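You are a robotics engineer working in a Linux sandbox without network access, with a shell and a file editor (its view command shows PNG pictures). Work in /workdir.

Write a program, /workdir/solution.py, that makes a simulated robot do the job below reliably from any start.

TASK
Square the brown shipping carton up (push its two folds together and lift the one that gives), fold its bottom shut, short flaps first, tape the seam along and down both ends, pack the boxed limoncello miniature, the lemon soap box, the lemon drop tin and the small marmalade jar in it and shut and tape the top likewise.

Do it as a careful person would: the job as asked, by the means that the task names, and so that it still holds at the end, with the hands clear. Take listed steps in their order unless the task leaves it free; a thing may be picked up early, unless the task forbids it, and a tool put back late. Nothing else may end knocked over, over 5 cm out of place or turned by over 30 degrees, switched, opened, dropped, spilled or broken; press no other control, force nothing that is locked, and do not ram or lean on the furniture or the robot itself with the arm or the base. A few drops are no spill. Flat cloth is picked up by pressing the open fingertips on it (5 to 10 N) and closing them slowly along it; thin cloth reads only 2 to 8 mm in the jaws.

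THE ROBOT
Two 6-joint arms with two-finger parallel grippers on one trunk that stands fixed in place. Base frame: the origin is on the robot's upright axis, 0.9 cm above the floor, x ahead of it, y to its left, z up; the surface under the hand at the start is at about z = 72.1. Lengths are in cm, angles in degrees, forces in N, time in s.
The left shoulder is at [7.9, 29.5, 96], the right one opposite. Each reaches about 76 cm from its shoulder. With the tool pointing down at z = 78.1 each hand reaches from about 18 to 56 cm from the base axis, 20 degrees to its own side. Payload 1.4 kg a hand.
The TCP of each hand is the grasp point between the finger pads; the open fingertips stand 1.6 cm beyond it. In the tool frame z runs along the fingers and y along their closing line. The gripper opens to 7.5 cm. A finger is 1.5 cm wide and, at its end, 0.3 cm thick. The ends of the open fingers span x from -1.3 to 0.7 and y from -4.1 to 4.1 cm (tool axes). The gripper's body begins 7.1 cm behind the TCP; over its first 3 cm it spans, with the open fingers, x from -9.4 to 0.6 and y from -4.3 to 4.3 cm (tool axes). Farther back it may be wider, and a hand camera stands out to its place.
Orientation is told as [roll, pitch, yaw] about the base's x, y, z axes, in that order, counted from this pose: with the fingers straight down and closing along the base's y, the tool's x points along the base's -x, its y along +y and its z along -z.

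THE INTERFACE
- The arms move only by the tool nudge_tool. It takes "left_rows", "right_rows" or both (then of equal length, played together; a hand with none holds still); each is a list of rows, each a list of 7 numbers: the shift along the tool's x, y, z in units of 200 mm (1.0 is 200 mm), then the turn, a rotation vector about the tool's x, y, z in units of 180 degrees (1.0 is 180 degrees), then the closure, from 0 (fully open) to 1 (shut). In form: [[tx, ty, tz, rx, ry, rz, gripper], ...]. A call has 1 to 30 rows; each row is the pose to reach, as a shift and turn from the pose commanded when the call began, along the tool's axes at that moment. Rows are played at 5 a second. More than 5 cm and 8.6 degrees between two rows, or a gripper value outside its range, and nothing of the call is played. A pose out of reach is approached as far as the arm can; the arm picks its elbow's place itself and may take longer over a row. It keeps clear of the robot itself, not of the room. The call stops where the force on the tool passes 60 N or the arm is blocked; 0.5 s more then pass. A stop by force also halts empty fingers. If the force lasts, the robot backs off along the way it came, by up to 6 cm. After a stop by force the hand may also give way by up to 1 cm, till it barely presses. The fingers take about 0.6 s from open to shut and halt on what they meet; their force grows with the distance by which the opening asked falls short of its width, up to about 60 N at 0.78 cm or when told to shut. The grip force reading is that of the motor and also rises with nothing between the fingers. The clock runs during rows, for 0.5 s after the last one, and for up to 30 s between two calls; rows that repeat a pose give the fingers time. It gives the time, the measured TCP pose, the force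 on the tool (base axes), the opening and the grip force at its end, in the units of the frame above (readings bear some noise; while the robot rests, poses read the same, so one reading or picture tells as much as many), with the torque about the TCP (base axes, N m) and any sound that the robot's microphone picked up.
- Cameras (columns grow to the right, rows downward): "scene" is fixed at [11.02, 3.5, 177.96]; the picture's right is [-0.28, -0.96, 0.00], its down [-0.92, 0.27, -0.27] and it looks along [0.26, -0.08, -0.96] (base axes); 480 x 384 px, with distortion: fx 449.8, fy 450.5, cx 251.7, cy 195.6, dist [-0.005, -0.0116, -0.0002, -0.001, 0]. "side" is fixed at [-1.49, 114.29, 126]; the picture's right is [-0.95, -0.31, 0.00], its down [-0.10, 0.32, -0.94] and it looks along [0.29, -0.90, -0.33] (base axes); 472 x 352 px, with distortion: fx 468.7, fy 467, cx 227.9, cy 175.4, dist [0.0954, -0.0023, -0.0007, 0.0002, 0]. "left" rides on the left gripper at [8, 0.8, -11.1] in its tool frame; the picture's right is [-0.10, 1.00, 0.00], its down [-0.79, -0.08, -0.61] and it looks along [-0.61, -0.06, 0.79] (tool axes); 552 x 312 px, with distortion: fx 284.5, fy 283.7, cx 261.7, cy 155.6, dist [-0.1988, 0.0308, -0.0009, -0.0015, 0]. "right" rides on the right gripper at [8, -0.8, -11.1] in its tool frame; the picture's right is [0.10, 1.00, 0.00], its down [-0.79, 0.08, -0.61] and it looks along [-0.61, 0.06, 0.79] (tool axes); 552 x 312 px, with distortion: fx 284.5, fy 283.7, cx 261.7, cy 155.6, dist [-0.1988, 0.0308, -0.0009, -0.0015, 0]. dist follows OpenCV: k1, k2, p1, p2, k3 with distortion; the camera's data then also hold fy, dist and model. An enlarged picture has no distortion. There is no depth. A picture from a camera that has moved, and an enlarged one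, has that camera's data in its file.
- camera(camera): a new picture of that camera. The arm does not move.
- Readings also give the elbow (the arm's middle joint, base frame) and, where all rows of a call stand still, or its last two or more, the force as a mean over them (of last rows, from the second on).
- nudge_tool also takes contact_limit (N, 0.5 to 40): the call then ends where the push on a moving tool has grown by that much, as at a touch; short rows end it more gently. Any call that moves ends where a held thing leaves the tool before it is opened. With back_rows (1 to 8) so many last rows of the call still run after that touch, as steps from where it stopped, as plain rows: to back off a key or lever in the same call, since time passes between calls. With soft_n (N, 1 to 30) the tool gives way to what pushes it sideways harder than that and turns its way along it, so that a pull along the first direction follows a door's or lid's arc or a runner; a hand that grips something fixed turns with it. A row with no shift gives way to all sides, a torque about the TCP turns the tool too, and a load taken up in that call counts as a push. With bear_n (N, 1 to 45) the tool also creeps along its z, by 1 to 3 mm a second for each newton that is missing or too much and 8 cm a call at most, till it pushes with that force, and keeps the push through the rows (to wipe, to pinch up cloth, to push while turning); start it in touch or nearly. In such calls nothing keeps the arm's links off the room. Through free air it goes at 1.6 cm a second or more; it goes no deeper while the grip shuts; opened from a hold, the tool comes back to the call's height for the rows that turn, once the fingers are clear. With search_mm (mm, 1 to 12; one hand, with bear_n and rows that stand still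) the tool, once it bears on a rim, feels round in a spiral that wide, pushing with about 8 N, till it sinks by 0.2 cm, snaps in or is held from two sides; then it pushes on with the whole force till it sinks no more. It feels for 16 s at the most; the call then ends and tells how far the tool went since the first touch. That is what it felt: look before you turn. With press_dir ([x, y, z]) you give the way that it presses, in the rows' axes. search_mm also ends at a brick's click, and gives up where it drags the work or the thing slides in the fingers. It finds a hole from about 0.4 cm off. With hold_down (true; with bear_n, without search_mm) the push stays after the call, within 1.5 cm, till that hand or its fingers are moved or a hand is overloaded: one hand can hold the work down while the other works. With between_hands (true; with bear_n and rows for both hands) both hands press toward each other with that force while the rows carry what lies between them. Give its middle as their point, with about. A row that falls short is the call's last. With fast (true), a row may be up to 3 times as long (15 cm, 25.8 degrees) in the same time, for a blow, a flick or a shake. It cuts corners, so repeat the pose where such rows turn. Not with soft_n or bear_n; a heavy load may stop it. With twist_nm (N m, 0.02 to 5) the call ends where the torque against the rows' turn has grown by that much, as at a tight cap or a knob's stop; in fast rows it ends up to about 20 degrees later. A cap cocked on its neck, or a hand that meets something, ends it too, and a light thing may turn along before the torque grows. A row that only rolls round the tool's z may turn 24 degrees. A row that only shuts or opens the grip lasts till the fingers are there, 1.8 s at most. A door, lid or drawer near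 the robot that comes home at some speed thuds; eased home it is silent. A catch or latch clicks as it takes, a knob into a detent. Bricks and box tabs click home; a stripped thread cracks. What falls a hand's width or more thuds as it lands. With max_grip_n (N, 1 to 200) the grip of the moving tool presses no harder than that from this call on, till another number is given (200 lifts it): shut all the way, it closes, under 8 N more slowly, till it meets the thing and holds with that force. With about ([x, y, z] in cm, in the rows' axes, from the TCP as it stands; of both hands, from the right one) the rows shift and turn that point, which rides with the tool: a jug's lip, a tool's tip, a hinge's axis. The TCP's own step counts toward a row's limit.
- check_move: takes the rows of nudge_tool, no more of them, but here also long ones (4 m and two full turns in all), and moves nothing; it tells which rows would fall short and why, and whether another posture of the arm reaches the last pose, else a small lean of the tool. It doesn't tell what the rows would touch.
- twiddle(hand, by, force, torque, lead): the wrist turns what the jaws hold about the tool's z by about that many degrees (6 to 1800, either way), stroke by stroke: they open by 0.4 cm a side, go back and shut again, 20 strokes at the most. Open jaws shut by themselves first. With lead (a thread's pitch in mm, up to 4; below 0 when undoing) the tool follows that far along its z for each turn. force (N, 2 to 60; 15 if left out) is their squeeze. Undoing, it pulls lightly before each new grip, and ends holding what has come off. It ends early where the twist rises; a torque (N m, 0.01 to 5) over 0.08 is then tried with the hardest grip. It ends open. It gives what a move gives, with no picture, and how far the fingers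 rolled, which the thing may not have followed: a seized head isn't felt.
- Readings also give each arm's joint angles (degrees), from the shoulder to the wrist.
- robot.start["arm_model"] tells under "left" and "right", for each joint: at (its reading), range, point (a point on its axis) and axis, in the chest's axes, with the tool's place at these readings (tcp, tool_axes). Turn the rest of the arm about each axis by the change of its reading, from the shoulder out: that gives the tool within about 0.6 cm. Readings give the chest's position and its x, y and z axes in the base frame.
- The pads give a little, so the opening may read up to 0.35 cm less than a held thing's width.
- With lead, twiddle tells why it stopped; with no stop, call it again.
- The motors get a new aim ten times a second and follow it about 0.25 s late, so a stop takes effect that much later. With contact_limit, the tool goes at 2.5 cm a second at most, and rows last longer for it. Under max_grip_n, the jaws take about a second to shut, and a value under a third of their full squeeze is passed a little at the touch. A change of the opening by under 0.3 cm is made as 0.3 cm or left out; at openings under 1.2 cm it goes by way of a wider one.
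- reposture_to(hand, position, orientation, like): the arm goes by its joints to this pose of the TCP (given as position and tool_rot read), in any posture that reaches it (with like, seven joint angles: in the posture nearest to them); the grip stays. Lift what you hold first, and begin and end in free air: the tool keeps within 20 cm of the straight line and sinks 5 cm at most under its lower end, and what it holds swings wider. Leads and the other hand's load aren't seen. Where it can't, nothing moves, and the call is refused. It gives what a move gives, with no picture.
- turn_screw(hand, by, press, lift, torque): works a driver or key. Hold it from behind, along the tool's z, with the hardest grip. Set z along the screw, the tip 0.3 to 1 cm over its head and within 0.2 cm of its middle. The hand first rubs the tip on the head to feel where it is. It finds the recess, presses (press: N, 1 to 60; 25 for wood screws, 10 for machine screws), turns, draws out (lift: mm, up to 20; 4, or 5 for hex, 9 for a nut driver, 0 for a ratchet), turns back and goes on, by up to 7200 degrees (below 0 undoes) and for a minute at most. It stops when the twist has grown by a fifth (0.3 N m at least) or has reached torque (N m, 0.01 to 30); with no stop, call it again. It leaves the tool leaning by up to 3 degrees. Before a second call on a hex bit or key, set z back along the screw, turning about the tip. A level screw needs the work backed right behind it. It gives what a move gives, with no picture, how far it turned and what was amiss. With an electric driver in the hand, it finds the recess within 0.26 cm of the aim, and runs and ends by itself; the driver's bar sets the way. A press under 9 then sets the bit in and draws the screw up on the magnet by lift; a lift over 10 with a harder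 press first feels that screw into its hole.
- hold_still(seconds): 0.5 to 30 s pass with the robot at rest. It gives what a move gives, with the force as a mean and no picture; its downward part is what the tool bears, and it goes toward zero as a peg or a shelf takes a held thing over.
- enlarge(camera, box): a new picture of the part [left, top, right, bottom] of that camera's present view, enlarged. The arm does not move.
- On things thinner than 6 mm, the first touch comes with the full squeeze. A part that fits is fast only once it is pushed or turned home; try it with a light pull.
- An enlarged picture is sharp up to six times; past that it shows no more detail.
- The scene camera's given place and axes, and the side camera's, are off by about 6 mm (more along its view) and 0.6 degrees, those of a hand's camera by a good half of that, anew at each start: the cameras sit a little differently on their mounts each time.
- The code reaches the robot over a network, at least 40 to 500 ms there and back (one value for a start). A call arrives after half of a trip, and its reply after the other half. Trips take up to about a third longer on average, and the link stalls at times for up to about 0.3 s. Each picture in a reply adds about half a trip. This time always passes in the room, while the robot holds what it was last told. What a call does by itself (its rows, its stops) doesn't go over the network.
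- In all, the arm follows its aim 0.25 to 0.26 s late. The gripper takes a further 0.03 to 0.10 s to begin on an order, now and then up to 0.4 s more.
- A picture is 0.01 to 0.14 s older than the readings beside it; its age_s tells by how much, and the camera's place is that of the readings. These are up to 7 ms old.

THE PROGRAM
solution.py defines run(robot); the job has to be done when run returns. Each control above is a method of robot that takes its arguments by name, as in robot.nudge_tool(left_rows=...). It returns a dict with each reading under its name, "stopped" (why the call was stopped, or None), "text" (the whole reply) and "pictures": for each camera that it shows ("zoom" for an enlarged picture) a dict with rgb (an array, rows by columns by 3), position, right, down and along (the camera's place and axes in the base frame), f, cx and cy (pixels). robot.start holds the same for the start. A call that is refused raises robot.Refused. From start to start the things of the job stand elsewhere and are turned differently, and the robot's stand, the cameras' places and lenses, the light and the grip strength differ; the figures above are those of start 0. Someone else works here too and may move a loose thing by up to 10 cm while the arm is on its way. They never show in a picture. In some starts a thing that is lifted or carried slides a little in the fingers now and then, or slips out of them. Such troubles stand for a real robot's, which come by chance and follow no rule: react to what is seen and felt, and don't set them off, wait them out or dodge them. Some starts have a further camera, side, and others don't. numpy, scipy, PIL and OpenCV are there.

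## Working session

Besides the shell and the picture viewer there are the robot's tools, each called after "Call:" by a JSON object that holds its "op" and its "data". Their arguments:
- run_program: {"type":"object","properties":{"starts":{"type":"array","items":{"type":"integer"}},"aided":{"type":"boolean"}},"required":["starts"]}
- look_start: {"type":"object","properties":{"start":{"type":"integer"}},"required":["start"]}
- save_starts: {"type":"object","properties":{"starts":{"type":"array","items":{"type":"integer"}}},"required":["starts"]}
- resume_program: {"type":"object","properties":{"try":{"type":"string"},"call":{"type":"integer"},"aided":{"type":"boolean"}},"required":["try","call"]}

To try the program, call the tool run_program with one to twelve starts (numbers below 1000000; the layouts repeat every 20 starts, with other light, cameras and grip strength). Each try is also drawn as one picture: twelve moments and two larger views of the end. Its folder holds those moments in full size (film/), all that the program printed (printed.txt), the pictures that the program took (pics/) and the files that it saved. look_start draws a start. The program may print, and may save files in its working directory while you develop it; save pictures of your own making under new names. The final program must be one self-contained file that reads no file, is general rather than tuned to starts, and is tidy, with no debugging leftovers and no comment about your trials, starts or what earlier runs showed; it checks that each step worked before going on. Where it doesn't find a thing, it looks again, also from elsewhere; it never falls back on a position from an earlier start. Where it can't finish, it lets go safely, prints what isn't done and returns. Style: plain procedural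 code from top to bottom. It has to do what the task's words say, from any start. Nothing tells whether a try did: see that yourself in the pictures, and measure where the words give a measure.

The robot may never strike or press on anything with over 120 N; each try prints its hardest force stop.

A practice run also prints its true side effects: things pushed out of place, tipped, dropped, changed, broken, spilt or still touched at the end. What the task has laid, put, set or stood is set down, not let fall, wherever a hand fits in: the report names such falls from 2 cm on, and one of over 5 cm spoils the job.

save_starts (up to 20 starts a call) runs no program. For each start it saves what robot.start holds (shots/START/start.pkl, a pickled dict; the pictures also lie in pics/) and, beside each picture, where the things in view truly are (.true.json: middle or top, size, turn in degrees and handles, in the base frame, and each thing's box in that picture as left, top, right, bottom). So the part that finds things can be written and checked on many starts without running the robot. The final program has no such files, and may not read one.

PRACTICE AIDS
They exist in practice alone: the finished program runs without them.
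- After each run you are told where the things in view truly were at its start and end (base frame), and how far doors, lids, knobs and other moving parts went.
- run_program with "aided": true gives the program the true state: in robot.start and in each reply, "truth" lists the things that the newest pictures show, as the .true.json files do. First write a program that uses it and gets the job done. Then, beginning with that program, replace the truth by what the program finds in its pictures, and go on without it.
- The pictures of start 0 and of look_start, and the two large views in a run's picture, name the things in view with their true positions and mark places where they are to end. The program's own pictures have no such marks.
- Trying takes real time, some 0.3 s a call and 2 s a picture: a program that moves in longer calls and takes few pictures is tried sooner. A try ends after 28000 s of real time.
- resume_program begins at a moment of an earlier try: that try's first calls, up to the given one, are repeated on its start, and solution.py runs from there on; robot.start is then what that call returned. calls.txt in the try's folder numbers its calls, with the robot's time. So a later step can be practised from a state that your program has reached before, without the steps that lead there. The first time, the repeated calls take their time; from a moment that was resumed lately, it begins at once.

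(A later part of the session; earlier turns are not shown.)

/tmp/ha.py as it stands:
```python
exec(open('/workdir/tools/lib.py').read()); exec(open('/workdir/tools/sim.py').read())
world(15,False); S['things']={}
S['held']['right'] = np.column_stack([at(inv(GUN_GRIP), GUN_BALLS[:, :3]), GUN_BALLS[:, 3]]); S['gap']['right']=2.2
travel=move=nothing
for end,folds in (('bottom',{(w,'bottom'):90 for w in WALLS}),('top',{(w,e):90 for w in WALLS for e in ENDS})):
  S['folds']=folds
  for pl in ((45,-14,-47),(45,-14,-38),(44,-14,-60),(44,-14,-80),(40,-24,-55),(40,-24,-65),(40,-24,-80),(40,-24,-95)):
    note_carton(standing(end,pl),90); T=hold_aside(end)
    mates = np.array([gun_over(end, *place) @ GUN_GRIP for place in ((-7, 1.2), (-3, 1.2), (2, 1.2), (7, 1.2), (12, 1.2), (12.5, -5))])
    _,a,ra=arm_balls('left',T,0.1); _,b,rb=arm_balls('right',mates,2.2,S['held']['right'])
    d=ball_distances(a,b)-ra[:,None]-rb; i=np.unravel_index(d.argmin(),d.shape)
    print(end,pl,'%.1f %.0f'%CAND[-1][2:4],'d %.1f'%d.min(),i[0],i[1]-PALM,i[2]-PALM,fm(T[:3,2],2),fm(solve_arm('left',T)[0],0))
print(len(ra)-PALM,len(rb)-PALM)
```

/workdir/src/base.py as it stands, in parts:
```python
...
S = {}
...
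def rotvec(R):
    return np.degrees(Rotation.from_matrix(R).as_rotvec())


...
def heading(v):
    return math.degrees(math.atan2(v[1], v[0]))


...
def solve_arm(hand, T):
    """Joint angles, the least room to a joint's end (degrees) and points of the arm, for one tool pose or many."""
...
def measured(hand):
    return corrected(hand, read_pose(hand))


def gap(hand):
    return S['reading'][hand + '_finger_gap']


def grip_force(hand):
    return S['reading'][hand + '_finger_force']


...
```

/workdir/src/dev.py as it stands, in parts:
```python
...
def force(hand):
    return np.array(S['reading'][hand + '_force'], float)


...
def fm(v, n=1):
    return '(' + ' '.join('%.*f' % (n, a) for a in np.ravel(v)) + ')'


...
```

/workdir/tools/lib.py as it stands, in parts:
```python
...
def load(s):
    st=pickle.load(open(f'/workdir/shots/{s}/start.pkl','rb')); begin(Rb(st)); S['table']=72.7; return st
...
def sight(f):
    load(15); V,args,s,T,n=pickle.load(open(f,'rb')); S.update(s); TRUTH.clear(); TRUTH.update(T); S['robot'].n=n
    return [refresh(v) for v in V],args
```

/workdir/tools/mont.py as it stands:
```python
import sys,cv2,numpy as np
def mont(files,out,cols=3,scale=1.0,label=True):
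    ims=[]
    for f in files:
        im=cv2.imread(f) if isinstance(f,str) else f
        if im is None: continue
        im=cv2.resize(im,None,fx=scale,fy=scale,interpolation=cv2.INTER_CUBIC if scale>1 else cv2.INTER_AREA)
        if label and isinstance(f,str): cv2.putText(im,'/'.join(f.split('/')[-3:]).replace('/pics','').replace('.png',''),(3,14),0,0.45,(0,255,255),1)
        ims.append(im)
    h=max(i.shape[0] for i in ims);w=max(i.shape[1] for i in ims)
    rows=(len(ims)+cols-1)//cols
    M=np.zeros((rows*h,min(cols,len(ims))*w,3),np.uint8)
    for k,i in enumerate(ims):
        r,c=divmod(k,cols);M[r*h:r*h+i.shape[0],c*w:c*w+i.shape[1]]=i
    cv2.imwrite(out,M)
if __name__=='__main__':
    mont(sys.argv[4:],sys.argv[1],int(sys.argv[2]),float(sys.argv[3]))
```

```bash
cd /workdir && cat tools/lg2.py && ls runs/099_start19 | head -100 | tr '\n' ' ' && sed -n 20,36p runs/099_start19/log.txt | cut -c1-200
```

```text
"""lg2.py RUN FROM TO [step]: fingertips (measured, aim-measured, force) in the frame of the carton as last seen before FROM"""
exec(open('/workdir/tools/lib.py').read())
d='/workdir/runs/'+sys.argv[1]; a0,b0=int(sys.argv[2]),int(sys.argv[3]); st=int((sys.argv[4:]or[1])[0])
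sight(min(f for f in glob.glob(d+'/sight_*') if int(f[-8:-4])>a0))
K=S['carton']; C=pose(on_bench(K[:3,3]),rot(UP,heading(K[:3,0]))); print('carton',fm(carton_place()))
for n,r,a in pickle.load(open(d+'/log.pkl','rb'))[::st]:
    if a0<=n<=b0:
        S['reading']=r
        print(n,' | '.join(fm(at(inv(C)@measured(h),TIP))+fm(force(h)@C[:3,:3],0)+' %.2f/%.1f'%(gap(h),grip_force(h))*int(0.3<gap(h)<7.3) for h in HANDS if measured(h)[2,3]<S['table']+38),r.get('heard') or '')
calls.txt ck_1.pkl ck_2.pkl ck_3.pkl ck_4.pkl ck_5.pkl ck_6.pkl ck_7.pkl close_0402.pkl close_0412.pkl close_0610.pkl close_0661.pkl close_0719.pkl close_0775.pkl close_0832.pkl close_0858.pkl close_1106.pkl close_1178.pkl close_1222.pkl close_1268.pkl close_1307.pkl close_1346.pkl film film.png leg_0519.png leg_0523.png leg_1168.png leg_1172.png log.pkl log.txt pics printed.txt sight_0139.pkl sight_0150.pkl sight_0168.pkl sight_0187.pkl sight_0197.pkl sight_0207.pkl sight_0249.pkl sight_0287.pkl sight_0295.pkl sight_0303.pkl sight_0322.pkl sight_0358.pkl sight_0398.pkl sight_0517.pkl sight_0542.pkl sight_0560.pkl sight_0584.pkl sight_0603.pkl sight_0604.pkl sight_0655.pkl sight_0714.pkl sight_0770.pkl sight_0828.pkl sight_0855.pkl sight_0899.pkl sight_0909.pkl sight_0919.pkl sight_0956.pkl sight_0964.pkl sight_0985.pkl sight_1004.pkl sight_1031.pkl sight_1069.pkl sight_1102.pkl sight_1166.pkl sight_1219.pkl sight_1265.pkl sight_1304.pkl sight_1343.pkl sight_1382.pkl solution.py [295] crease r 1.9/2.1: (45 -15 -53) a87  sh0.71 | a87 lb=123
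[303] crease r 2.0/2.1: (45 -16 -50) a87  sh0.78 | a87 lb=82 rb=99
[322] carry r 1.8 0-9 to (45 -15 -45): (45 -15 -46) a87  sh0.81 | a87 lb=82 rb=83
[358] back (7 0 14 0) 16/16: (45 -15 -47) a88 (45 -1) sh0.79 | a88 bb=-1 fb=45 rb=85
[398] front (8 4 9 4) 16/16: (45 -16 -47) a88 (47 44) sh0.73 | a87 bb=46 fb=44
CHECKPOINT 3 call 399 clock 673.4
   gun move [ -8.   2. -10.] room 11.7
   close gun 0.46 (-0.8 -1.2) 146
   gun move [ -8.  -2. -10.] room 15.0
   close gun 0.49 (-0.7 -1.3) 144
   gun move [-8.  4.  0.] room 10.8
   gun move [-10.   0.   0.] room 13.1
   gun move [-12.   0.  10.] room 12.6
   gun grip 2.18
   hold 2.9 share 0.83 aim 12.0 real 5.5 (49 38 73 29 83 -8)
   push 9.5
   hold 2.7 share 0.96 aim 7.0 real 5.3 (30 49 64 34 37 -21)
```

```bash
cd /workdir && cat src/dev.py
```

```text
# ---------------------------------------------------------------- development aids
import pickle, time, os
np.set_printoptions(precision=2, suppress=True, linewidth=200)
TRUTH = {}


class Spy:
    def __init__(self, robot):
        self.r = robot; self.start = robot.start; self.Refused = robot.Refused; self.n = 0; self.log = []
        self.keep(robot.start)
    def keep(self, reply):
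        for t in reply.get('truth') or []:
            TRUTH[t['name'].replace('brown shipping ', '')] = dict(t, call=self.n)
    def __getattr__(self, name):
        def call(**k):
            self.n += 1
            reply = getattr(self.r, name)(**k)
            self.keep(reply)
            if 'left_position' in reply and 'aim' in S:
                self.log.append((self.n, {k: v for k, v in reply.items() if k not in ('pictures', 'text')}, dict(S['aim'])))
                if len(self.log) % 5 == 0 or 'out of reach' in reply['text']: pickle.dump(self.log, open('log.pkl', 'wb'))
            if name == 'check_move' and (falls_short(reply) or not S.get('checked')): S['checked'] = 1; print('   check', reply['text'][:300].replace('\n', ' | '))
            if name in ('nudge_tool', 'hold_still', 'reposture_to'):
                extra = [l for l in reply['text'].split('\n') if not l.startswith(('stops so far', 'clock', 'left_', 'right_', 'chest', 'left joints', 'right joints', 'heard: rip'))]
                if extra: print('   [%d]' % self.n, ' | '.join(extra))
            return reply
        return call


def force(hand):
    return np.array(S['reading'][hand + '_force'], float)


def show(tag, *hands):
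    for h in hands or HANDS:
        M, A = measured(h), S['aim'][h]
        print('[%d] %s %s' % (S['robot'].n, tag, h[0]), fm(M[:3, 3]), 'err', fm(M[:3, 3] - A[:3, 3]), 'rot', fm(rotvec(M[:3, :3] @ A[:3, :3].T), 0), 'F', fm(force(h), 0), 'gap', gap(h))


def raw_project(c, P):
    d = np.asarray(P, float) - c['position']
    z = d @ c['along']
    return vec(c['cx'] + c['f'] * (d @ c['right']) / z, c['cy'] + c['f'] * (d @ c['down']) / z), z


def peek(cam, centre, radius):
    c = S['cams'][cam]
    (u, v), z = raw_project(c, centre)
    h, w = c['shape']
    a = min(c['f'] * radius / z, w / 2); b = a * h / w
    u = np.clip(u, a, w - a); v = np.clip(v, b, h - b)
    return S['robot'].enlarge(camera=cam, box=[int(u - a), int(v - b), int(u + a), int(v + b)])['pictures']['zoom']


def tstate(tag='', gun=False):
    n = S['robot'].n
    out = []
    for k, t in TRUTH.items():
        if t['call'] != n: continue
        if k == 'carton' or (gun and k == 'blue tape gun'): out.append('%s %s yaw %g tilt %s' % (k, fm(t['centre']), t.get('yaw'), t.get('tilt')))
        elif 'now' in t and abs(t['now']) > 1.0 and k not in ('carton back wall',): out.append('%s=%g' % (''.join(w[0] if i else w[:2] for i, w in enumerate(k.split()[1:3])), t['now']))
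    print('[%d] %s truth:' % (n, tag), '; '.join(out))


def checkpoint(name):
    note(S['robot'].hold_still(seconds=0.5))
    pickle.dump(({k: v for k, v in S.items() if k not in ('robot', 'whole')}, TRUTH, S['robot'].n), open('ck_%s.pkl' % name, 'wb'))
    print('CHECKPOINT', name, 'call', S['robot'].n, 'clock', S['reading']['clock'])


def dev_begin(robot, state=None):
    spy = Spy(robot)
    if state and robot.start['clock'] > 0:
        import base64, zlib
        s, t, n = min((pickle.loads(zlib.decompress(base64.b64decode(x))) for x in state), key=lambda c: abs(c[0]['reading']['clock'] - robot.start['clock']))
        S.clear(); S.update(s); TRUTH.update(t); spy.n = n; S['robot'] = spy; S.setdefault('taped', None)
        note(robot.start)
    else:
        begin(spy)
        S['cams'] = {k: dict({a: b for a, b in p.items() if a != 'rgb'}, shape=p['rgb'].shape[:2]) for k, p in robot.start['pictures'].items()}
    S['verbose'] = 1; S['legs'] = SEE_LEGS
    return spy


def carton0():
    t = TRUTH['carton']
    return pose([t['centre'][0], t['centre'][1], t['foot_top_z'][0]], rot(UP, t['yaw']))


def tip(p, R, off=(0, 0, 1.6)):
    return pose(np.asarray(p, float) - R @ np.asarray(off, float), R)


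def chk(hand, Ts):
    r = [solve_arm(hand, T) for T in (Ts if isinstance(Ts, list) else [Ts])]
    k = int(np.argmin([a[1] for a in r]))
    if r[k][1] < 3: print('!! reach', hand, k, r[k][0], round(r[k][1], 1))
    return Ts


def fm(v, n=1):
    return '(' + ' '.join('%.*f' % (n, a) for a in np.ravel(v)) + ')'


def lean(d, t):
    return unit(d) * math.sin(math.radians(t)) - UP * math.cos(math.radians(t))





def gun0():
    t = TRUTH['blue tape gun']
    return pose([t['centre'][0], t['centre'][1], t['foot_top_z'][0]], rot(UP, t['yaw'])) @ pose((3.8, 0.93, 0))


def true_carton(tag=None):
    """(K, angle, folds) from the newest truth."""
    if not TRUTH: return
    n = max(t['call'] for k, t in TRUTH.items() if k.startswith('carton ') and 'now' in t)
    seen = {k: t for k, t in TRUTH.items() if t['call'] == n and k.startswith('carton') and 'centre' in t and 'leaflet' not in k}
    folds = {tuple(k.split()[1:3]): t['now'] for k, t in TRUTH.items() if k.endswith('flap')}
    key = lambda k: 'front' if k == 'carton' else k.split()[1] if k.endswith('wall') else tuple(k.split()[1:3])
    def res(x):
        P = panels(pose(x[:3], from_rotvec(x[3:6])), x[6], folds); r = []
        for k, t in seen.items():
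            r += list(P[key(k)][0][:3, 3] - t['centre'])
            if k.endswith('flap'): r += list(8 * (P[key(k)][0][:3, 0] * ENDS[key(k)[1]] - t['axis']))
            if k.endswith('wall'): r += [x[6] - (180 - t['now'] if 'back' in k else t['now'])]
        return np.array(r)
    c = np.mean([t['centre'] for t in seen.values()], 0); best = None
    for R in Rotation.create_group('O'):
        s = optimize.least_squares(res, np.r_[c, np.degrees(R.as_rotvec()), 60], max_nfev=40)
        if best is None or s.cost < best.cost: best = s
        if best.cost < 0.3: break
    x = best.x; K = pose(x[:3], from_rotvec(x[3:6]))
    if 'carton' not in S: S['things']['carton'] = list(panels(K, x[6], folds).values())
    if tag is not None:
        print('[%d] %s carton' % (S['robot'].n, tag), fm(x[:3]), 'e az %.0f z %.2f' % (heading(K[:3, 0]), K[2, 0]), 'fz %.2f nz %.2f' % (K[2, 1], K[2, 2]), 'ang %.1f' % x[6], 'cost %.2f' % best.cost if best.cost > .3 else '',
              ' '.join('%s%s=%.0f' % (key(k)[0][0], key(k)[1][0], t['now']) for k, t in seen.items() if k.endswith('flap') and abs(t['now']) > 1))
    return K, x[6], folds


def shot(centre=None, radius=24, cam='side'):
    if centre is None: centre = np.mean([b[0][:3, 3] for b in S['things']['carton']], 0)
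    if TRUTH and S.get('verbose', 0) > 1: peek(cam if cam in S['cams'] else 'scene', centre, radius)


def true_things():
    S['table'] = TRUTH['carton']['foot_top_z'][0] if 'carton' in TRUTH else TRUTH['carton left wall']['centre'][2] - 0.8
    for k, t in TRUTH.items():
        if 'size' in t and 'centre' in t and k != 'carton': S['things'][k] = [(pose(t['centre'], rot(UP, t['yaw'])), np.array(t['size']) / 2)]
    S['verbose'] = True


def dbg(tag, hand, spot=TIP, C=np.eye(4), end='\n'):
    print(tag, hand[0], fm(at(inv(C) @ measured(hand), spot), 2 if tag else 1) + fm(force(hand), 0), end=end)


def dbg_choice(hand, path, settings):
    if S.get('verbose', 0) > 2:
        room, free = clearance(hand, path, **settings)
        print('   choose', hand[0], 'free %.1f@%d room %.0f' % (free.min(), free.argmin(), room.min()), 'z', fm(path[-1, :3, 2], 2), 'q', fm(solve_arm(hand, path[-1])[0], 0))


def fl():
    return ' '.join('%s%s=%.0f' % (k.split()[1][0], k.split()[2][0], t['now']) for k, t in sorted(TRUTH.items()) if k.endswith('flap') and abs(t['now']) > 2 and t['call'] >= S['robot'].n - 1)


def inspect(hand, target, normal, far=(18, 30)):
    q = np.random.default_rng(0).uniform((-60, -30, 25, -80, 10, -110), (85, 90, 160, 80, 170, 110), (400000, 6))
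    T = tool_pose(hand, q)
    sight = target - T[:, :3, 3] - T[:, :3, :3] @ vec(8, 0, -11.1)
    d = np.linalg.norm(sight, axis=1)
    good = ((T[:, :3, :3] @ unit((-0.42, 0, 0.9)) * sight).sum(1) > 0.985 * d) & (d > far[0]) & (d < far[1])
    T, m = T[good], -(sight @ normal / d)[good]
    m[clearance(hand, T)[1] < 3.5] = -9
    travel(hand, T[np.argmax(m)], 7.5); cv2.imwrite('leg_%04d.png' % S['robot'].n, look(hand)['rgb'][:, :, ::-1])


def limit(hand, T, opening, boxes):
    _, m, r = arm_balls(hand, T, opening, S["held"][hand])
    d = {k: box_distance(m, b) - r for k, b in boxes.items()}
    return ' '.join('%s:%d=%.1f' % (k if isinstance(k, str) else k[0] + k[1][0].upper(), d[k].argmin() - PALM, d[k].min()) for k in sorted(d, key=lambda k: d[k].min())[:3])


TRUE_NAME = {'limoncello': 'boxed limoncello miniature', 'soap box': 'lemon soap box', 'tin': 'lemon drop tin', 'jar': 'small marmalade jar'}


def true_good(name, say=False):
    if not TRUTH: return
    t = TRUTH[TRUE_NAME[name]]
    G = pose(vec(*t['centre'][:2], t['foot_top_z'][0]) + S.get('bias', 0), rot(UP, t['yaw']))
    if say: print('   true', name, fm(G[:3, 3]), 'in carton', fm(at(inv(S['carton']), G[:3, 3])), 'tilt', t['tilt'], 'age', S['robot'].n - t['call'])
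    return G


def slim(view):
    return {k: (v.astype(np.uint8) if k == 'rgb' else v) for k, v in view.items() if k not in ('warmth', 'light')}


def keep_sight(views, *args):
    pickle.dump(([slim(v) for v in views], args, {k: v for k, v in S.items() if k not in ('robot', 'whole', 'reading')}, TRUTH, S['robot'].n), open('sight_%04d.pkl' % S['robot'].n, 'wb'))


def keep_close(view, name, before, score, G):
    pickle.dump((slim(view), name, before, TRUTH, S['table']), open('close_%04d.pkl' % S['robot'].n, 'wb'))
    print('   close', name, '%.2f' % score, fm(G[:2, 3] - before[:2, 3]), '%.0f' % apart(G, before)[1])


def dbg_sight(flaps, share, wide):
    import sys
    line = '[%d] %s: %s a%.0f %s sh%.2f%s' % (S['robot'].n, S.pop('did', sys._getframe(2).f_code.co_name), fm(carton_place(), 0), S['angle'], fm([S['folds'][f] for f in flaps], 0) if flaps else '', share, ' WIDE%d' % wide * int(wide > 0))
    if TRUTH:
        K, angle, folds = true_carton(); S.setdefault('bias', S['carton'][:3, 3] - K[:3, 3]); d, a = apart(shifted(K, S['bias']), S['carton'])
        line += ' | a%.0f %s' % (angle, ' '.join('%s%s=%.0f' % (f[0][0], f[1][0], v) for f, v in sorted(folds.items()) if f in flaps or abs(v - S['folds'].get(f, 0)) > 3)) + (' OFF %.1f %.0f' % (d, a)) * int(d > 1 or a > 3)
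    print(line)


def whence(e):
    import traceback
    return '   FAILED [%d] ' % S['robot'].n + ' < '.join('%s:%d' % (f.name, f.lineno) for f in traceback.extract_tb(e.__traceback__)[:0:-1])


def look_at_legs(end):
    if not S.get('legs'): return
    for hand, s in (('left', -1), ('right', 1)):
        try:
            inspect(hand, seam_point(end, s * 11, -3), s * S['carton'][:3, 0], (15, 30)); park(hand)
        except Failed: pass
```

```bash
cd /workdir && cat > tools/lg4.py <<'E'
"""lg4.py RUN FROM TO [hand]: TCP measured / aim in the base frame"""
exec(open('/workdir/tools/lib.py').read())
d='/workdir/runs/'+sys.argv[1]; a0,b0=int(sys.argv[2]),int(sys.argv[3]); h=(sys.argv[4:]or['right'])[0]
sight(max(f for f in glob.glob(d+'/sight_*') if int(f[-8:-4])<a0))
print('table %.1f'%S['table'], 'gun home', fm(S['gun home'][:3,3]), heading(S['gun home'][:3,0]))
for n,r,a in pickle.load(open(d+'/log.pkl','rb')):
    if a0<=n<=b0:
        S['reading']=r; M=measured(h)
        print(n,fm(M[:3,3]),'err',fm(M[:3,3]-a[h][:3,3]),fm(rotvec(M[:3,:3]@a[h][:3,:3].T),0),'z',fm(M[:3,2],2),'y %.0f'%heading(M[:3,1]),'F',fm(force(h),0),'%.2f/%.0f'%(gap(h),grip_force(h)),fm(solve_arm(h,M)[0],0),r.get('heard') or '')
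E
python3 tools/lg4.py 099_start19 1174 1212; python3 tools/lg4.py 099_start19 399 430
```

```text
table 72.4 gun home (68.6 -38.7 72.4) 59.99999999981996
1174 (28.5 -40.3 118.7) err (0.2 0.1 0.1) (-0 -0 0) z (0.70 -0.32 -0.64) y 65 F (0 0 2) 7.50/0 (-24 -25 85 70 90 -0) 
1175 (28.5 -40.3 118.7) err (0.2 0.1 0.1) (-0 -0 1) z (0.70 -0.32 -0.64) y 66 F (0 -1 2) 7.50/0 (-24 -25 85 70 90 -0) 
1177 (54.1 -48.7 83.1) err (-0.0 -0.1 0.4) (-0 0 -0) z (0.77 0.21 -0.60) y 116 F (-4 3 1) 6.00/0 (-28 36 106 -6 57 -47) 
1179 (54.1 -48.7 76.1) err (0.0 -0.1 0.4) (-0 -0 -0) z (0.77 0.21 -0.60) y 116 F (-0 1 1) 6.00/0 (-29 47 107 -18 56 -47) 
1180 (54.4 -48.7 76.2) err (0.2 -0.1 0.6) (-0 -1 0) z (0.78 0.21 -0.59) y 116 F (-1 -1 2) 3.12/9 (-29 47 107 -18 56 -47) 
1181 (54.4 -48.6 76.3) err (0.1 0.1 0.2) (0 -0 0) z (0.78 0.22 -0.59) y 116 F (-2 0 1) 3.08/15 (-29 47 107 -18 56 -47) 
1182 (54.3 -48.7 76.3) err (0.0 -0.0 0.2) (-0 -0 0) z (0.78 0.22 -0.59) y 116 F (1 1 -0) 6.04/0 (-29 47 107 -18 56 -47) 
1183 (54.1 -48.6 81.8) err (-0.2 0.1 -0.5) (0 0 0) z (0.77 0.22 -0.60) y 116 F (1 0 -2) 6.04/0 (-29 38 106 -8 56 -47) 
1184 (56.2 -51.2 86.1) err (-0.1 0.4 -0.5) (0 1 1) z (0.84 0.16 -0.52) y 113 F (4 -4 -3) 6.04/0 (-30 36 104 -11 56 -47) 
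1185 (28.5 -40.3 118.7) err (0.1 0.1 0.1) (-0 -0 0) z (0.70 -0.32 -0.64) y 65 F (0 -0 -0) 6.04/0 (-24 -25 85 70 90 -0) 
1187 (54.3 -48.5 83.1) err (0.0 -0.0 0.4) (-0 -0 -0) z (0.79 0.12 -0.60) y 109 F (0 1 2) 6.04/0 (-27 35 109 -11 62 -40) 
1188 (54.2 -48.5 75.9) err (-0.0 -0.0 0.3) (-0 0 -0) z (0.79 0.12 -0.60) y 109 F (0 1 2) 6.04/0 (-27 46 110 -23 62 -40) 
1189 (54.4 -48.5 76.1) err (0.2 -0.0 0.5) (-0 -1 0) z (0.79 0.13 -0.59) y 110 F (-2 -2 2) 3.05/9 (-27 46 110 -23 61 -41) 
1190 (54.4 -48.5 76.2) err (0.1 -0.0 0.1) (-0 -0 0) z (0.79 0.14 -0.59) y 110 F (-1 0 1) 3.05/9 (-27 46 110 -23 61 -41) 
1191 (54.4 -48.5 76.2) err (0.0 -0.1 0.1) (0 -0 0) z (0.80 0.13 -0.59) y 110 F (-0 1 -1) 5.95/0 (-27 46 110 -23 61 -41) 
1192 (54.3 -48.5 81.7) err (-0.1 0.0 -0.5) (0 0 -0) z (0.79 0.14 -0.60) y 110 F (-1 1 -1) 5.95/0 (-27 37 109 -13 61 -41) 
1193 (56.1 -50.6 86.3) err (-0.2 0.2 -0.5) (0 1 0) z (0.85 0.08 -0.52) y 108 F (-1 2 -1) 5.95/0 (-28 34 107 -15 62 -42) 
1194 (28.5 -40.3 118.4) err (0.2 0.1 -0.1) (0 -0 0) z (0.70 -0.32 -0.64) y 65 F (-0 -0 -1) 5.95/0 (-24 -25 85 70 90 0) 
1196 (54.4 -48.5 83.2) err (0.1 -0.3 0.5) (-0 -0 -1) z (0.80 0.03 -0.60) y 103 F (0 0 0) 5.95/0 (-25 34 111 -15 68 -35) 
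1197 (54.3 -48.4 76.0) err (0.0 -0.2 0.4) (-0 -0 -0) z (0.80 0.04 -0.60) y 103 F (-1 -0 1) 5.95/0 (-25 46 112 -28 68 -35) 
1198 (54.4 -48.2 76.0) err (0.1 -0.0 0.4) (-0 -1 1) z (0.80 0.05 -0.59) y 104 F (-2 -0 0) 3.07/9 (-25 46 112 -28 67 -35) 
1199 (54.4 -48.2 76.1) err (0.0 -0.0 0.1) (-0 -0 0) z (0.81 0.06 -0.59) y 104 F (1 -2 1) 3.07/9 (-25 46 112 -28 67 -35) 
1200 (54.3 -48.3 76.0) err (-0.1 -0.1 0.0) (-0 -0 -0) z (0.80 0.05 -0.59) y 104 F (0 0 0) 5.98/0 (-25 46 112 -28 67 -35) 
1201 (54.2 -48.1 81.6) err (-0.2 0.1 -0.4) (0 0 -0) z (0.80 0.05 -0.60) y 104 F (0 1 -2) 5.98/0 (-25 36 112 -18 67 -35) 
1202 (56.1 -50.1 86.3) err (-0.3 0.3 -0.4) (0 1 0) z (0.86 0.00 -0.51) y 102 F (-1 0 -1) 5.98/0 (-26 33 110 -19 67 -36) 
1203 (28.4 -40.3 118.4) err (0.1 0.1 -0.1) (-0 0 0) z (0.69 -0.32 -0.64) y 65 F (0 -3 2) 5.98/0 (-24 -25 86 70 90 0) 
1205 (54.7 -48.1 83.2) err (0.1 -0.2 0.5) (-0 -0 -0) z (0.80 -0.05 -0.59) y 97 F (1 -1 1) 5.98/0 (-23 34 112 -18 75 -29) 
1206 (54.6 -48.1 76.1) err (-0.0 -0.3 0.5) (-0 -0 -0) z (0.80 -0.05 -0.60) y 97 F (1 -1 2) 5.98/0 (-23 45 113 -30 74 -29) 
1207 (54.8 -47.9 76.2) err (0.1 -0.0 0.6) (-0 -1 0) z (0.81 -0.04 -0.59) y 97 F (-0 1 2) 3.10/9 (-23 45 113 -30 74 -29) 
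1208 (54.8 -47.9 76.2) err (0.0 -0.0 0.2) (-0 -0 0) z (0.81 -0.04 -0.59) y 97 F (1 -0 -0) 3.10/8 (-23 45 113 -30 74 -29) 
1209 (54.8 -47.9 76.2) err (0.0 0.0 0.1) (-0 -0 0) z (0.81 -0.04 -0.59) y 98 F (1 -1 1) 5.99/0 (-23 45 113 -30 74 -29) 
1210 (54.5 -47.9 81.9) err (-0.2 -0.0 -0.3) (0 0 0) z (0.80 -0.04 -0.60) y 98 F (0 -0 -2) 5.99/0 (-23 36 113 -20 74 -29) 
1212 (54.5 -47.9 81.9) err (-0.2 -0.0 -0.3) (0 0 0) z (0.80 -0.04 -0.60) y 98 F (-0 -0 -1) 5.99/0 (-23 36 113 -20 74 -29) 
table 72.4 gun home (68.6 -38.7 72.4) 59.99999999981996
399 (28.7 -40.4 118.3) err (0.3 0.0 -0.2) (0 -0 0) z (0.70 -0.32 -0.64) y 65 F (0 1 -2) 0.00/42 (-25 -25 86 69 90 0) 
401 (65.6 -48.4 82.9) err (-0.1 0.0 0.3) (-0 -0 -0) z (0.67 0.44 -0.60) y 134 F (-2 1 1) 6.02/0 (-25 66 48 31 47 -61) 
403 (65.6 -48.4 76.1) err (-0.0 -0.0 0.4) (0 0 -0) z (0.66 0.45 -0.60) y 134 F (-3 0 1) 6.02/0 (-25 73 50 23 47 -62) 
404 (66.0 -48.5 76.2) err (0.3 -0.1 0.5) (-0 -1 -0) z (0.67 0.44 -0.59) y 134 F (-2 -1 1) 3.20/10 (-25 73 50 22 47 -62) 
405 (65.9 -48.4 76.2) err (-0.0 0.0 0.2) (0 0 -0) z (0.67 0.45 -0.59) y 134 F (1 -2 1) 3.07/11 (-25 73 50 22 46 -62) 
406 (65.9 -48.5 76.2) err (-0.0 0.0 0.2) (0 0 -0) z (0.67 0.45 -0.59) y 134 F (-2 -0 -0) 5.98/0 (-25 73 50 22 47 -62) 
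407 (65.9 -48.3 81.6) err (-0.1 0.2 -0.6) (0 0 -0) z (0.67 0.45 -0.59) y 134 F (-1 0 -1) 5.98/0 (-25 67 49 28 47 -62) 
408 (67.7 -49.9 86.7) err (-0.1 0.4 -0.7) (0 1 0) z (0.74 0.42 -0.54) y 134 F (-0 1 -2) 5.98/0 (-26 65 46 27 46 -63) 
409 (28.4 -40.4 118.7) err (0.1 0.0 0.2) (-0 -0 0) z (0.70 -0.32 -0.64) y 65 F (1 0 1) 5.98/0 (-25 -25 85 70 90 -0) 
411 (64.0 -50.2 83.0) err (0.2 0.4 0.3) (0 0 0) z (0.69 0.40 -0.60) y 130 F (6 -4 -0) 5.98/0 (-27 61 57 25 48 -59) 
413 (63.9 -50.4 76.0) err (0.1 0.3 0.3) (0 0 0) z (0.69 0.40 -0.60) y 130 F (-2 1 1) 5.98/0 (-27 68 60 16 48 -59) 
414 (64.1 -50.5 76.1) err (0.4 0.1 0.5) (-0 -1 0) z (0.70 0.40 -0.59) y 130 F (0 -0 1) 3.16/9 (-27 68 60 15 48 -59) 
415 (64.1 -50.4 76.2) err (0.1 0.1 0.2) (0 -0 0) z (0.70 0.40 -0.59) y 130 F (1 -1 0) 3.14/8 (-27 68 60 15 47 -60) 
416 (64.1 -50.4 76.2) err (0.1 0.1 0.1) (0 -0 0) z (0.70 0.40 -0.59) y 130 F (1 0 0) 5.95/0 (-27 68 60 15 47 -59) 
417 (64.0 -50.4 81.5) err (-0.2 0.1 -0.6) (0 1 0) z (0.70 0.40 -0.59) y 130 F (-2 2 -1) 5.95/0 (-27 62 58 23 47 -60) 
418 (65.8 -51.8 86.6) err (-0.2 0.5 -0.7) (0 1 0) z (0.76 0.37 -0.53) y 130 F (-4 4 -1) 5.95/0 (-28 59 57 20 47 -61) 
419 (28.5 -40.4 118.7) err (0.2 0.0 0.1) (0 -0 0) z (0.70 -0.32 -0.64) y 65 F (1 -0 2) 5.95/0 (-25 -25 85 70 89 -0) 
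421 (63.5 -49.9 82.6) err (-0.1 0.3 -0.0) (0 0 -0) z (0.71 0.35 -0.61) y 127 F (3 -2 0) 5.95/0 (-26 58 64 19 51 -55) 
422 (63.8 -50.2 76.0) err (0.2 0.1 0.3) (-0 -0 -0) z (0.72 0.35 -0.60) y 126 F (-1 -0 1) 5.95/0 (-27 66 65 10 51 -55) 
423 (63.9 -50.1 76.1) err (0.3 0.2 0.5) (0 -1 0) z (0.72 0.36 -0.59) y 127 F (1 -1 2) 3.07/10 (-27 66 65 10 50 -55) 
424 (63.9 -50.1 76.2) err (0.1 0.1 0.1) (0 -0 0) z (0.72 0.36 -0.59) y 127 F (-0 -1 1) 3.07/11 (-27 66 65 10 50 -55) 
425 (63.9 -50.0 76.2) err (0.1 0.1 0.1) (0 -0 0) z (0.72 0.36 -0.59) y 127 F (-0 0 0) 5.98/0 (-27 66 65 10 50 -55) 
426 (63.7 -50.0 81.4) err (-0.2 0.1 -0.7) (0 1 -0) z (0.72 0.36 -0.60) y 127 F (1 -1 -1) 5.98/0 (-27 60 64 17 50 -55) 
427 (65.7 -51.4 86.5) err (-0.0 0.5 -0.8) (1 1 0) z (0.78 0.33 -0.52) y 126 F (6 -3 -1) 5.98/0 (-27 57 62 15 49 -56) 
428 (28.5 -40.4 118.6) err (0.2 0.0 0.1) (0 -0 1) z (0.70 -0.32 -0.64) y 66 F (0 -1 1) 5.98/0 (-25 -25 85 70 89 -0) 
430 (63.5 -49.9 82.7) err (0.0 0.2 0.2) (0 -0 -0) z (0.68 0.39 -0.62) y 127 F (-0 1 -0) 5.98/0 (-27 62 56 28 49 -55) 
```

```bash
cd /workdir && python3 tools/lg4.py 099_start19 430 462 | cut -c1-150
```

```text
table 72.4 gun home (68.6 -38.7 72.4) 59.99999999981996
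430 (63.5 -49.9 82.7) err (0.0 0.2 0.2) (0 -0 -0) z (0.68 0.39 -0.62) y 127 F (-0 1 -0) 5.98/0 (-27 62 56 28 49 -55) 
431 (63.6 -50.0 75.7) err (0.1 0.1 0.3) (-0 -0 -0) z (0.68 0.39 -0.62) y 128 F (0 -1 1) 5.98/0 (-27 69 58 19 49 -56) 
432 (63.6 -50.0 75.8) err (0.1 0.2 0.3) (0 -1 0) z (0.68 0.40 -0.62) y 128 F (-1 -0 1) 2.84/10 (-27 69 57 19 48 -56) 
433 (63.6 -49.9 75.8) err (-0.0 0.0 0.1) (0 -0 -0) z (0.68 0.40 -0.62) y 128 F (-4 3 2) 2.80/8 (-27 69 57 19 48 -56) 
434 (63.5 -49.8 75.8) err (-0.1 0.2 0.1) (1 0 0) z (0.67 0.41 -0.62) y 128 F (-2 1 1) 5.96/0 (-27 69 57 19 48 -56) 
435 (63.5 -49.8 81.3) err (-0.1 0.2 -0.5) (0 0 0) z (0.67 0.41 -0.62) y 128 F (2 -1 -2) 5.96/0 (-27 63 56 27 48 -56) 
436 (65.0 -50.0 85.7) err (-0.2 0.0 -0.8) (0 1 -0) z (0.72 0.39 -0.57) y 128 F (5 -3 -0) 5.96/0 (-27 60 55 26 48 -56) 
437 (28.5 -40.4 118.7) err (0.2 0.0 0.2) (-0 -0 1) z (0.70 -0.32 -0.64) y 66 F (1 -0 2) 5.96/0 (-25 -25 85 70 90 -0) 
439 (63.0 -49.5 82.4) err (-0.1 0.2 0.1) (0 1 -0) z (0.65 0.41 -0.64) y 126 F (-8 5 -0) 5.96/0 (-27 64 51 34 49 -52) 
440 (63.2 -49.6 75.7) err (0.1 0.1 0.5) (-0 -0 -0) z (0.65 0.41 -0.64) y 126 F (-2 0 1) 5.96/0 (-27 70 55 23 49 -52) 
441 (63.2 -49.3 75.5) err (0.1 0.3 0.3) (0 -0 0) z (0.65 0.42 -0.63) y 126 F (0 -0 2) 2.34/12 (-27 70 55 23 48 -53) 
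442 (62.8 -49.1 75.7) err (-0.3 0.6 -0.8) (1 1 0) z (0.64 0.43 -0.64) y 126 F (-4 2 -1) 2.24/15 (-27 70 55 25 48 -53) 
443 (60.7 -50.2 76.2) err (-0.2 0.5 -1.0) (1 1 -0) z (0.63 0.43 -0.65) y 128 F (3 -1 -3) 2.18/13 (-29 66 61 24 47 -57) 
444 (57.9 -50.7 76.5) err (-0.2 0.1 -1.1) (-0 1 -1) z (0.61 0.45 -0.65) y 131 F (7 -5 -4) 2.20/12 (-31 62 68 25 45 -64) 
445 (55.6 -50.7 76.3) err (-0.2 0.0 -1.3) (-1 2 -1) z (0.59 0.49 -0.64) y 133 F (-2 2 -2) 2.18/13 (-33 60 73 27 43 -69) 
446 (53.0 -50.9 76.5) err (-0.3 -0.0 -1.3) (-1 2 -1) z (0.57 0.52 -0.64) y 136 F (-3 4 -1) 2.20/13 (-35 57 77 31 42 -76) 
447 (52.9 -50.9 76.6) err (-0.4 -0.0 -1.2) (-1 2 -0) z (0.57 0.52 -0.64) y 136 F (5 -5 -4) 2.18/12 (-35 57 77 32 41 -77) 
448 (52.9 -50.9 76.4) err (-0.5 0.0 -0.3) (-1 2 -0) z (0.57 0.52 -0.64) y 136 F (-2 1 0) 2.18/13 (-35 57 77 31 41 -76) 
449 (52.9 -50.8 76.4) err (-0.1 0.1 -0.1) (-0 1 -0) z (0.57 0.52 -0.64) y 136 F (3 -3 -2) 2.20/13 (-35 57 77 31 41 -76) 
450 (53.0 -50.7 76.3) err (-0.1 0.2 -0.2) (-0 0 -0) z (0.57 0.52 -0.64) y 136 F (0 -1 -0) 5.99/0 (-35 57 77 31 41 -76) 
451 (52.8 -50.7 81.9) err (-0.1 0.2 -0.5) (0 0 -0) z (0.57 0.52 -0.64) y 136 F (-0 0 -1) 5.99/0 (-35 51 75 39 41 -76) 
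452 (54.1 -50.4 85.8) err (-0.0 0.0 -0.4) (0 0 -0) z (0.60 0.53 -0.60) y 136 F (2 -3 -1) 5.99/0 (-34 48 73 41 39 -75) 
453 (28.6 -40.3 118.7) err (0.2 0.1 0.2) (-0 -1 0) z (0.70 -0.32 -0.64) y 65 F (-0 -1 0) 5.99/0 (-24 -25 85 70 90 0) 
455 (56.2 -47.5 81.7) err (-0.1 0.3 0.1) (-0 0 1) z (0.23 0.25 -0.94) y -44 F (-3 2 -0) 7.00/0 (-30 60 58 57 71 105) 
456 (56.4 -47.7 75.0) err (0.1 0.2 0.4) (-0 -0 0) z (0.24 0.24 -0.94) y -44 F (0 -0 0) 7.00/0 (-30 66 61 47 71 106) 
457 (56.4 -47.7 74.8) err (0.1 0.2 0.2) (-0 -0 0) z (0.24 0.24 -0.94) y -44 F (2 -0 1) 2.18/55 (-30 67 60 47 71 105) 
458 (56.4 -47.5 81.4) err (-1.4 -0.1 -3.1) (-2 5 -0) z (0.24 0.25 -0.94) y -44 F (-1 -0 -5) 2.18/55 (-30 60 58 56 70 106) 
459 (56.4 -47.5 81.4) err (-1.4 -0.1 -3.1) (-2 5 -0) z (0.24 0.25 -0.94) y -44 F (0 0 -5) 2.18/55 (-30 60 58 56 70 106) 
460 (56.4 -47.5 81.4) err (-1.4 -0.1 -3.1) (-2 5 -0) z (0.24 0.25 -0.94) y -44 F (-0 1 -5) 2.18/55 (-30 60 58 56 70 106) 
461 (56.4 -47.5 81.4) err (-1.4 -0.1 -3.1) (-2 5 -0) z (0.24 0.25 -0.94) y -44 F (-1 0 -5) 2.18/55 (-30 60 58 56 70 106) 
462 (56.4 -47.5 81.4) err (-1.4 -0.1 -3.1) (-2 5 -0) z (0.24 0.25 -0.94) y -44 F (-0 1 -5) 2.18/55 (-30 60 58 56 70 106) 
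```

```bash
cd /workdir && cat tools/dry.py && cat tools/dryall.sh && cat tools/ha.py
```

```text
import os,sys,traceback
os.environ['PARTS']='base plan see spot find survey square handle tape close pack main dev'
exec(open('/workdir/tools/lib.py').read()); exec(open('/workdir/tools/sim.py').read())
def see_carton(*a,**k):
    park(*HANDS)
    d=S.pop('did','')
    if d.startswith('carry') and V: say('   ',d)
_tp=taping_place
def taping_place(e):
    p=_tp(e); say(fm(p,0),'%.1f/%.0f'%CAND[-1][2:4],end=' '); return p
_tr=transfer
def transfer(hand,name,place,start,end,wary):
    G=S['poses'][name]; R=G[:3,:3].T@start[:3,:3]
    b=[x for k,t in S['things'].items() if k!=name for x in t]
    m=[merits(hand,raised(hand,T[None],r),enough=1.5,opening=o,boxes=b,touching=True,partner=False)[0] for T,r,o in ((start,(0,3,7),7.5),(end,(0,5,10),GOODS[name][1]+1))]
    if os.environ.get('P'): say('%s.%s(%.1f %.1f p%.0f t%.0f)'%(name[:3],hand[0],*m,math.degrees(math.atan2(R[2,0],-R[2,2])),math.degrees(math.asin(R[2,1]))),end=' ')
    return _tr(hand,name,place,start,end,wary)
def see_close(*a): return True
def see_thing(n): park(*HANDS)
_gap=gap
def gap(hand):
    f=sys._getframe(1)
    return GOODS[f.f_locals['name']][1] if f.f_code.co_name=='transfer' else GUN_HANDLE if f.f_code.co_name in ('take_gun','swing_gun') else 0.25 if f.f_code.co_name=='carry_carton' else _gap(hand)
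say=print; V=int(os.environ.get('V',0))
if not V: print=nothing
for s in map(int,sys.argv[1:]):
    world(s); S['gun home']=S['poses']['gun']; S['verbose']=V; t=time.time()
    C=bench_frame(); note_carton(*opened(bench_pose(squaring_place(vec(*C[:2,3],heading(C[:3,0])))[0]),90)); err=''
    for st in STEPS[2:]:
        try: st[1](*st[2:])
        except Exception as e:
            err='FAILED '+repr(e)+' < '.join('%s:%d'%(f.name,f.lineno) for f in traceback.extract_tb(e.__traceback__)[:0:-1]); break
    say(s,'%.0fs'%(time.time()-t),S['robot'].n,' '.join('%s.%s(%.1f,%.0f)'%(w,h[0],f,r) for w,h,f,r in LOG if (f<0.4-0.8*(w=='bend') or r<7) and w!='squaring_hands'),err,flush=True)
cd /workdir; (V=1 python3 tools/dry.py 0 1 2 3 4 5 6 7 8 9 > /tmp/d1.txt 2>&1 & V=1 python3 tools/dry.py 10 11 12 13 14 15 16 17 18 19 > /tmp/d2.txt 2>&1; wait); cat /tmp/d1.txt /tmp/d2.txt | grep -E 'hold|^[0-9]+ [0-9]+s' | awk '/hold /{for(i=1;i<=NF;i++) if($i=="hold") printf "%s/%s/%s ", $(i+1),$(i+3),$(i+5); next}{print}' | cut -c1-220
exec(open('/workdir/tools/lib.py').read())
for d in sorted(sum((glob.glob('/workdir/runs/'+a+'*') for a in sys.argv[1:]),[])):
    try: log=pickle.load(open(d+'/log.pkl','rb'))
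    except Exception: continue
    for i,(n,r,a) in enumerate(log):
        if 'snap' in str(r.get('heard')):
            fs=[f for f in glob.glob(d+'/sight_*') if int(f[-8:-4])>n]
            if not fs: continue
            sight(min(fs)); K=S['carton']; C=pose(on_bench(K[:3,3]),rot(UP,heading(K[:3,0]))); top=K[2,3]+HEIGHT/2+BOARD/2-S['table']
            S['reading']=r; T=inv(C)@measured('left')
            print(d[-11:],n,'bottom' if K[2,1]<0 else 'top   ',fm(at(T,TIP)-top*UP),'z',fm(T[:3,2],2),'x',fm(T[:3,0],2),'y',fm(T[:3,1],2),fm(force('left')@C[:3,:3],0))
```

```bash
cd /workdir && cat tools/sim.py && cat tools/sub.py && cat tools/lib.py && cat src/see.py | sed -n 1,75p
```

```text
"""stand-in world for planning tests: exec after lib.py"""
import inspect as _i
LOG=[]
def _who():
    f=sys._getframe(2)
    while f.f_code.co_name in('choose','choose_pair','best_hand','<dictcomp>','<listcomp>'): f=f.f_back
    return f.f_code.co_name
def dbg_choice(hand,path,settings):
    room,free=clearance(hand,path,**settings); CAND.append((_who(),hand,free.min(),room.min(),path[0]))
CAND=[]
_travel=travel
def travel(hand,goal,*a,**kw):
    c=[(sum(apart(goal,x[4]))-0.01*min(x[2],x[3]/6),x) for x in CAND if x[1]==hand]
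    if c and min(k for k,x in c)<20:
        LOG.append(min(c,key=lambda k:k[0])[1][:4]); CAND[:]=[x for x in CAND if x[1]!=hand and x[0] in('push_flaps','lay_carton','bend_over')]
    _travel(hand,goal,*a,**kw)
class Ideal:
    def __init__(s,st): s.start=st; s.n=0
    def __getattr__(s,n):
        def c(**k):
            s.n+=1; r=dict(s.start); r['text']='clock'; r['heard']='rip'+' snap'*(sys._getframe(3).f_locals.get('tilt',0)>0)
            for h in HANDS:
                T=S['sent'][h]; r[h+'_position']=list(T[:3,3]); r[h+'_tool_rot']=list(Rotation.from_matrix(T[:3,:3]@FINGERS_DOWN).as_euler('xyz',degrees=True)); r[h+'_finger_gap']=S['gap'][h]
            return r
        return c
def nothing(*a,**k): return ''
shot=true_carton=checkpoint=fl=dbg=look=nothing
def see_carton(*a,**k): return S['carton']
def see_flat_carton(*a,**k): park(*HANDS)
def seek(name,*a,**k): return S['poses'][name]
def world(s,things=True):
    V,T,L=survey_of(s); S['robot']=Ideal(S['robot'].start); TRUTH.clear(); TRUTH.update(T); z=S['table']=L['ctr'][2]; LOG.clear()
    F,(yaw,d)=pickle.load(open(f'/workdir/tools/sv{s}.pkl','rb')); S['edge']=toward(yaw),d
    S['sizes']=dict(GOODS)
    if things:
        for n in GOODS: note_thing(n,true_good(n))
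        for n in ('leaflet','board'): note_thing(n,F[n])
        note_thing('gun',gun0() if 'blue tape gun' in TRUTH else F['gun'])
    note_carton(*opened(pose(L['ctr'],rot(UP,L['yaw'])),2)); park(*HANDS)
def top_view(extra=()):
    im=np.full(MAP.shape[:2]+(3,),255,np.uint8); n,d=S['edge']; t=np.cross(UP,n); cv2.line(im,mp(d*n+100*t),mp(d*n-100*t),(255,0,255),1)
    for y in (30,-30): cv2.circle(im,mp((6,y)),105,(0,200,0),1)
    for b in boxes_but('carton')+[PLATE]: cv2.polylines(im,[cv2.convexHull(np.array([mp(p) for p in at(b[0],CUBE*b[1])]))],True,(0,0,0),1)
    for pts,c in extra: cv2.polylines(im,[cv2.convexHull(np.array([mp(p) for p in pts]))],True,c,1)
    return im
def tape_shows(e): return True
_n=[0]
def rips_heard(): _n[0]+=9; return _n[0]
look_at_legs=nothing
check_loads=nothing
def grip_force(h): return 5
_roller_now=roller_now
def roller_now():
    f=sys._getframe(1)
    return at(f.f_locals['G'],ROLLER) if f.f_code.co_name=='roll' else _roller_now()
glance_at=nothing
def sub(p,*pairs):
    p='/workdir/'+p; s=open(p).read()
    for a,b in zip(pairs[::2],pairs[1::2]):
        assert a in s,(p,a)
        s=s.replace(a,b)
    open(p,'w').write(s)
def put(p,name,text):
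    """replaces the top-level function of this name"""
    import re
    p='/workdir/'+p; s=open(p).read(); a=s.index('def %s('%name); m=re.search(r'\n\n\n(?=\S)',s[a:])
    s=s[:a]+text.strip('\n')+(s[a+m.start():] if m else '\n') if text.strip() else s[:a]+(s[a+m.end():] if m else '')
    open(p,'w').write(s)
import sys,os
sys.path.insert(0,'/workdir/tools')
from mont import mont
for _p in os.environ.get('PARTS','base plan see spot find survey square handle tape close pack dev').split(): exec(compile(open(f'/workdir/src/{_p}.py').read(),_p,'exec'))
def draw(view,boxes,camera=None,im=None,col=None):
    im=view['rgb'][:,:,::-1].astype(np.uint8).copy() if im is None else im
    camera=view['pose'] if camera is None else camera
    w,l,n,c=edge_marks(view,camera,boxes)
    if len(w):
        for p,k in zip(project(view,mark_places(boxes,w,l),camera)[0],np.abs(c).argmax(1)): cv2.circle(im,tuple((p*8).round().astype(int)),6,col or [(0,0,255),(0,255,0),(255,0,0)][k],-1,cv2.LINE_AA,3)
    cv2.drawContours(im,cv2.findContours(view['hidden'],cv2.RETR_LIST,cv2.CHAIN_APPROX_NONE)[0],-1,(255,255,0),1)
    return im
class Rb:
    def __init__(s,st): s.start=st
def load(s):
    st=pickle.load(open(f'/workdir/shots/{s}/start.pkl','rb')); begin(Rb(st)); S['table']=72.7; return st
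def ck(f,s=15):
    load(s); c=pickle.load(open('/workdir/runs/'+f,'rb')); S.update(c[0]); TRUTH.clear(); TRUTH.update(c[1])
def refresh(v):
    v['rgb']=v['rgb'].astype(np.float32); soft=np.log(cv2.GaussianBlur(v['rgb'],(0,0),0.6)+8)
    v['warmth'],v['light']=soft[...,0]-soft[...,2],soft[...,:2].mean(-1)
    if v['owner']=='scene': paint(v['hidden'], v, at(PLATE[0], CUBE * (PLATE[1] + 0.5)))
    return v
def survey_of(s):
    load(s); V,T,K,z=pickle.load(open(f'/workdir/runs/0{68 if s<12 else 69}_start{s}/survey.pkl','rb'))
    for v in V.values(): refresh(v)
    L=pickle.load(open('/workdir/tools/lay.pkl','rb'))[s]
    return V,{**L['T'],**T},L
def mapim(a):
    a=np.asarray(a)
    if a.dtype==bool: a=a*255
    a=np.clip(a,0,255).astype(np.uint8)
    a=np.dstack([a]*3) if a.ndim==2 else a[:,:,::-1]
    return a[::-1,::-1].copy()
def mp(p): return (int(MAP.shape[1]-1-(p[1]-MAP[0,0,1])/MAP_CELL),int(MAP.shape[0]-1-(p[0]-MAP[0,0,0])/MAP_CELL))
import glob
def sight(f):
    load(15); V,args,s,T,n=pickle.load(open(f,'rb')); S.update(s); TRUTH.clear(); TRUTH.update(T); S['robot'].n=n
    return [refresh(v) for v in V],args
# ---------------------------------------------------------------- pictures

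def project(view, points, camera=None):
    """Pixels and depths of points."""
    p = at(inv(view['pose'] if camera is None else camera), points)
    depth = np.maximum(p[..., 2], 0.5)
    x, y = np.clip(p[..., 0] / depth, -2.5, 2.5), np.clip(p[..., 1] / depth, -2.5, 2.5)
    k1, k2, p1, p2, k3 = view['dist']
    r = x * x + y * y
    gain = 1 + np.polyval([k3, k2, k1, 0], np.minimum(r, 2.5))
    bent = np.stack([x * gain + 2 * p1 * x * y + p2 * (r + 2 * x * x), y * gain + p1 * (r + 2 * y * y) + 2 * p2 * x * y], -1)
    return bent * view['focal'] + view['centre'], p[..., 2]


def sample(image, pixels, outside=0):
    pixels = np.asarray(pixels, np.float32)
    grid = pixels.reshape(-1, 1, 2) if pixels.ndim < 3 else pixels
    found = cv2.remap(np.asarray(image, np.float32), grid, None, cv2.INTER_LINEAR, borderValue=(outside,) * 3)
    return found.reshape(pixels.shape[:-1] + image.shape[2:])


CUBE = np.array([(x, y, z) for x in (-1, 1) for y in (-1, 1) for z in (-1, 1)], float)
STAR = np.vstack([np.eye(3), -np.eye(3), CUBE / math.sqrt(3)])
ROBOT_PARTS = (range(0, PALM, 2), range(1, PALM, 2), range(PALM, PALM + 12), range(PALM + 12, PALM + 15), [PALM + 15],
               range(-13, -9), range(-10, -3), range(-4, 0), [-1, PALM + 10])


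def paint(mask, view, points):
    """Marks the outline of these points in a mask."""
    pixels, depth = project(view, points)
    if (depth > 2.5).sum() > 2:
        cv2.fillConvexPoly(mask, cv2.convexHull(pixels[depth > 2.5].round().astype(np.int32)), 1)
    return mask


def camera_pose(view):
    carrier = corrected(view['owner'], view['read']) if view['owner'] in HANDS else np.eye(4)
    return carrier @ view['given'] @ S['mounts'][view['owner']]


def view_of(picture, owner):
    """A picture with its camera, its warmth and brightness, and a mask of where the robot shows in it."""
    rgb = np.asarray(picture['rgb'], np.float32)
    view = {'pose': pose(picture['position'], axes(picture['along'], picture['right'])), 'rgb': rgb,
            'focal': vec(picture['f'], picture.get('fy') or picture['f']), 'centre': vec(picture['cx'], picture['cy']),
            'dist': vec(*picture['dist']) if picture.get('dist') is not None else np.zeros(5)}
    view['owner'] = owner
    if owner in HANDS:
        view['read'] = read_pose(owner)
    view['given'] = inv(view.get('read', np.eye(4))) @ view['pose']
    view['pose'] = camera_pose(view)
    soft = np.log(cv2.GaussianBlur(rgb, (0, 0), 0.6) + 8)
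    view['warmth'], view['light'] = soft[..., 0] - soft[..., 2], soft[..., :2].mean(-1)
    view['hidden'] = np.zeros(rgb.shape[:2], np.uint8)
    if owner == 'scene':
        paint(view['hidden'], view, at(PLATE[0], CUBE * (PLATE[1] + 0.5)))
    for hand in HANDS:
        _, middles, radii = arm_balls(hand, measured(hand), gap(hand))
        for part in ROBOT_PARTS[:3] if hand == owner else ROBOT_PARTS:
            grown = radii[part] + (0.45 if hand == owner else 1.0)
            paint(view['hidden'], view, (middles[part, None] + STAR * grown[:, None, None]).reshape(-1, 3))
    return view


def look(camera='scene', middle=None, radius=26.0):
    """A new view; of the scene camera, enlarged round a point if one is given."""
    if middle is None:
        return view_of(S['robot'].camera(camera=camera)['pictures'][camera], camera)
    whole = S['whole'] = S.get('whole') or look()
    pixel, depth = project(whole, middle)
    size = vec(*whole['rgb'].shape[1::-1])
    half = size * min(0.5, whole['focal'][0] * radius / depth / size.min())
    pixel = np.clip(pixel, half, size - half)
    box = [int(v) for v in np.r_[pixel - half, pixel + half]]
    return view_of(S['robot'].enlarge(camera='scene', box=box)['pictures']['zoom'], 'scene')
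```

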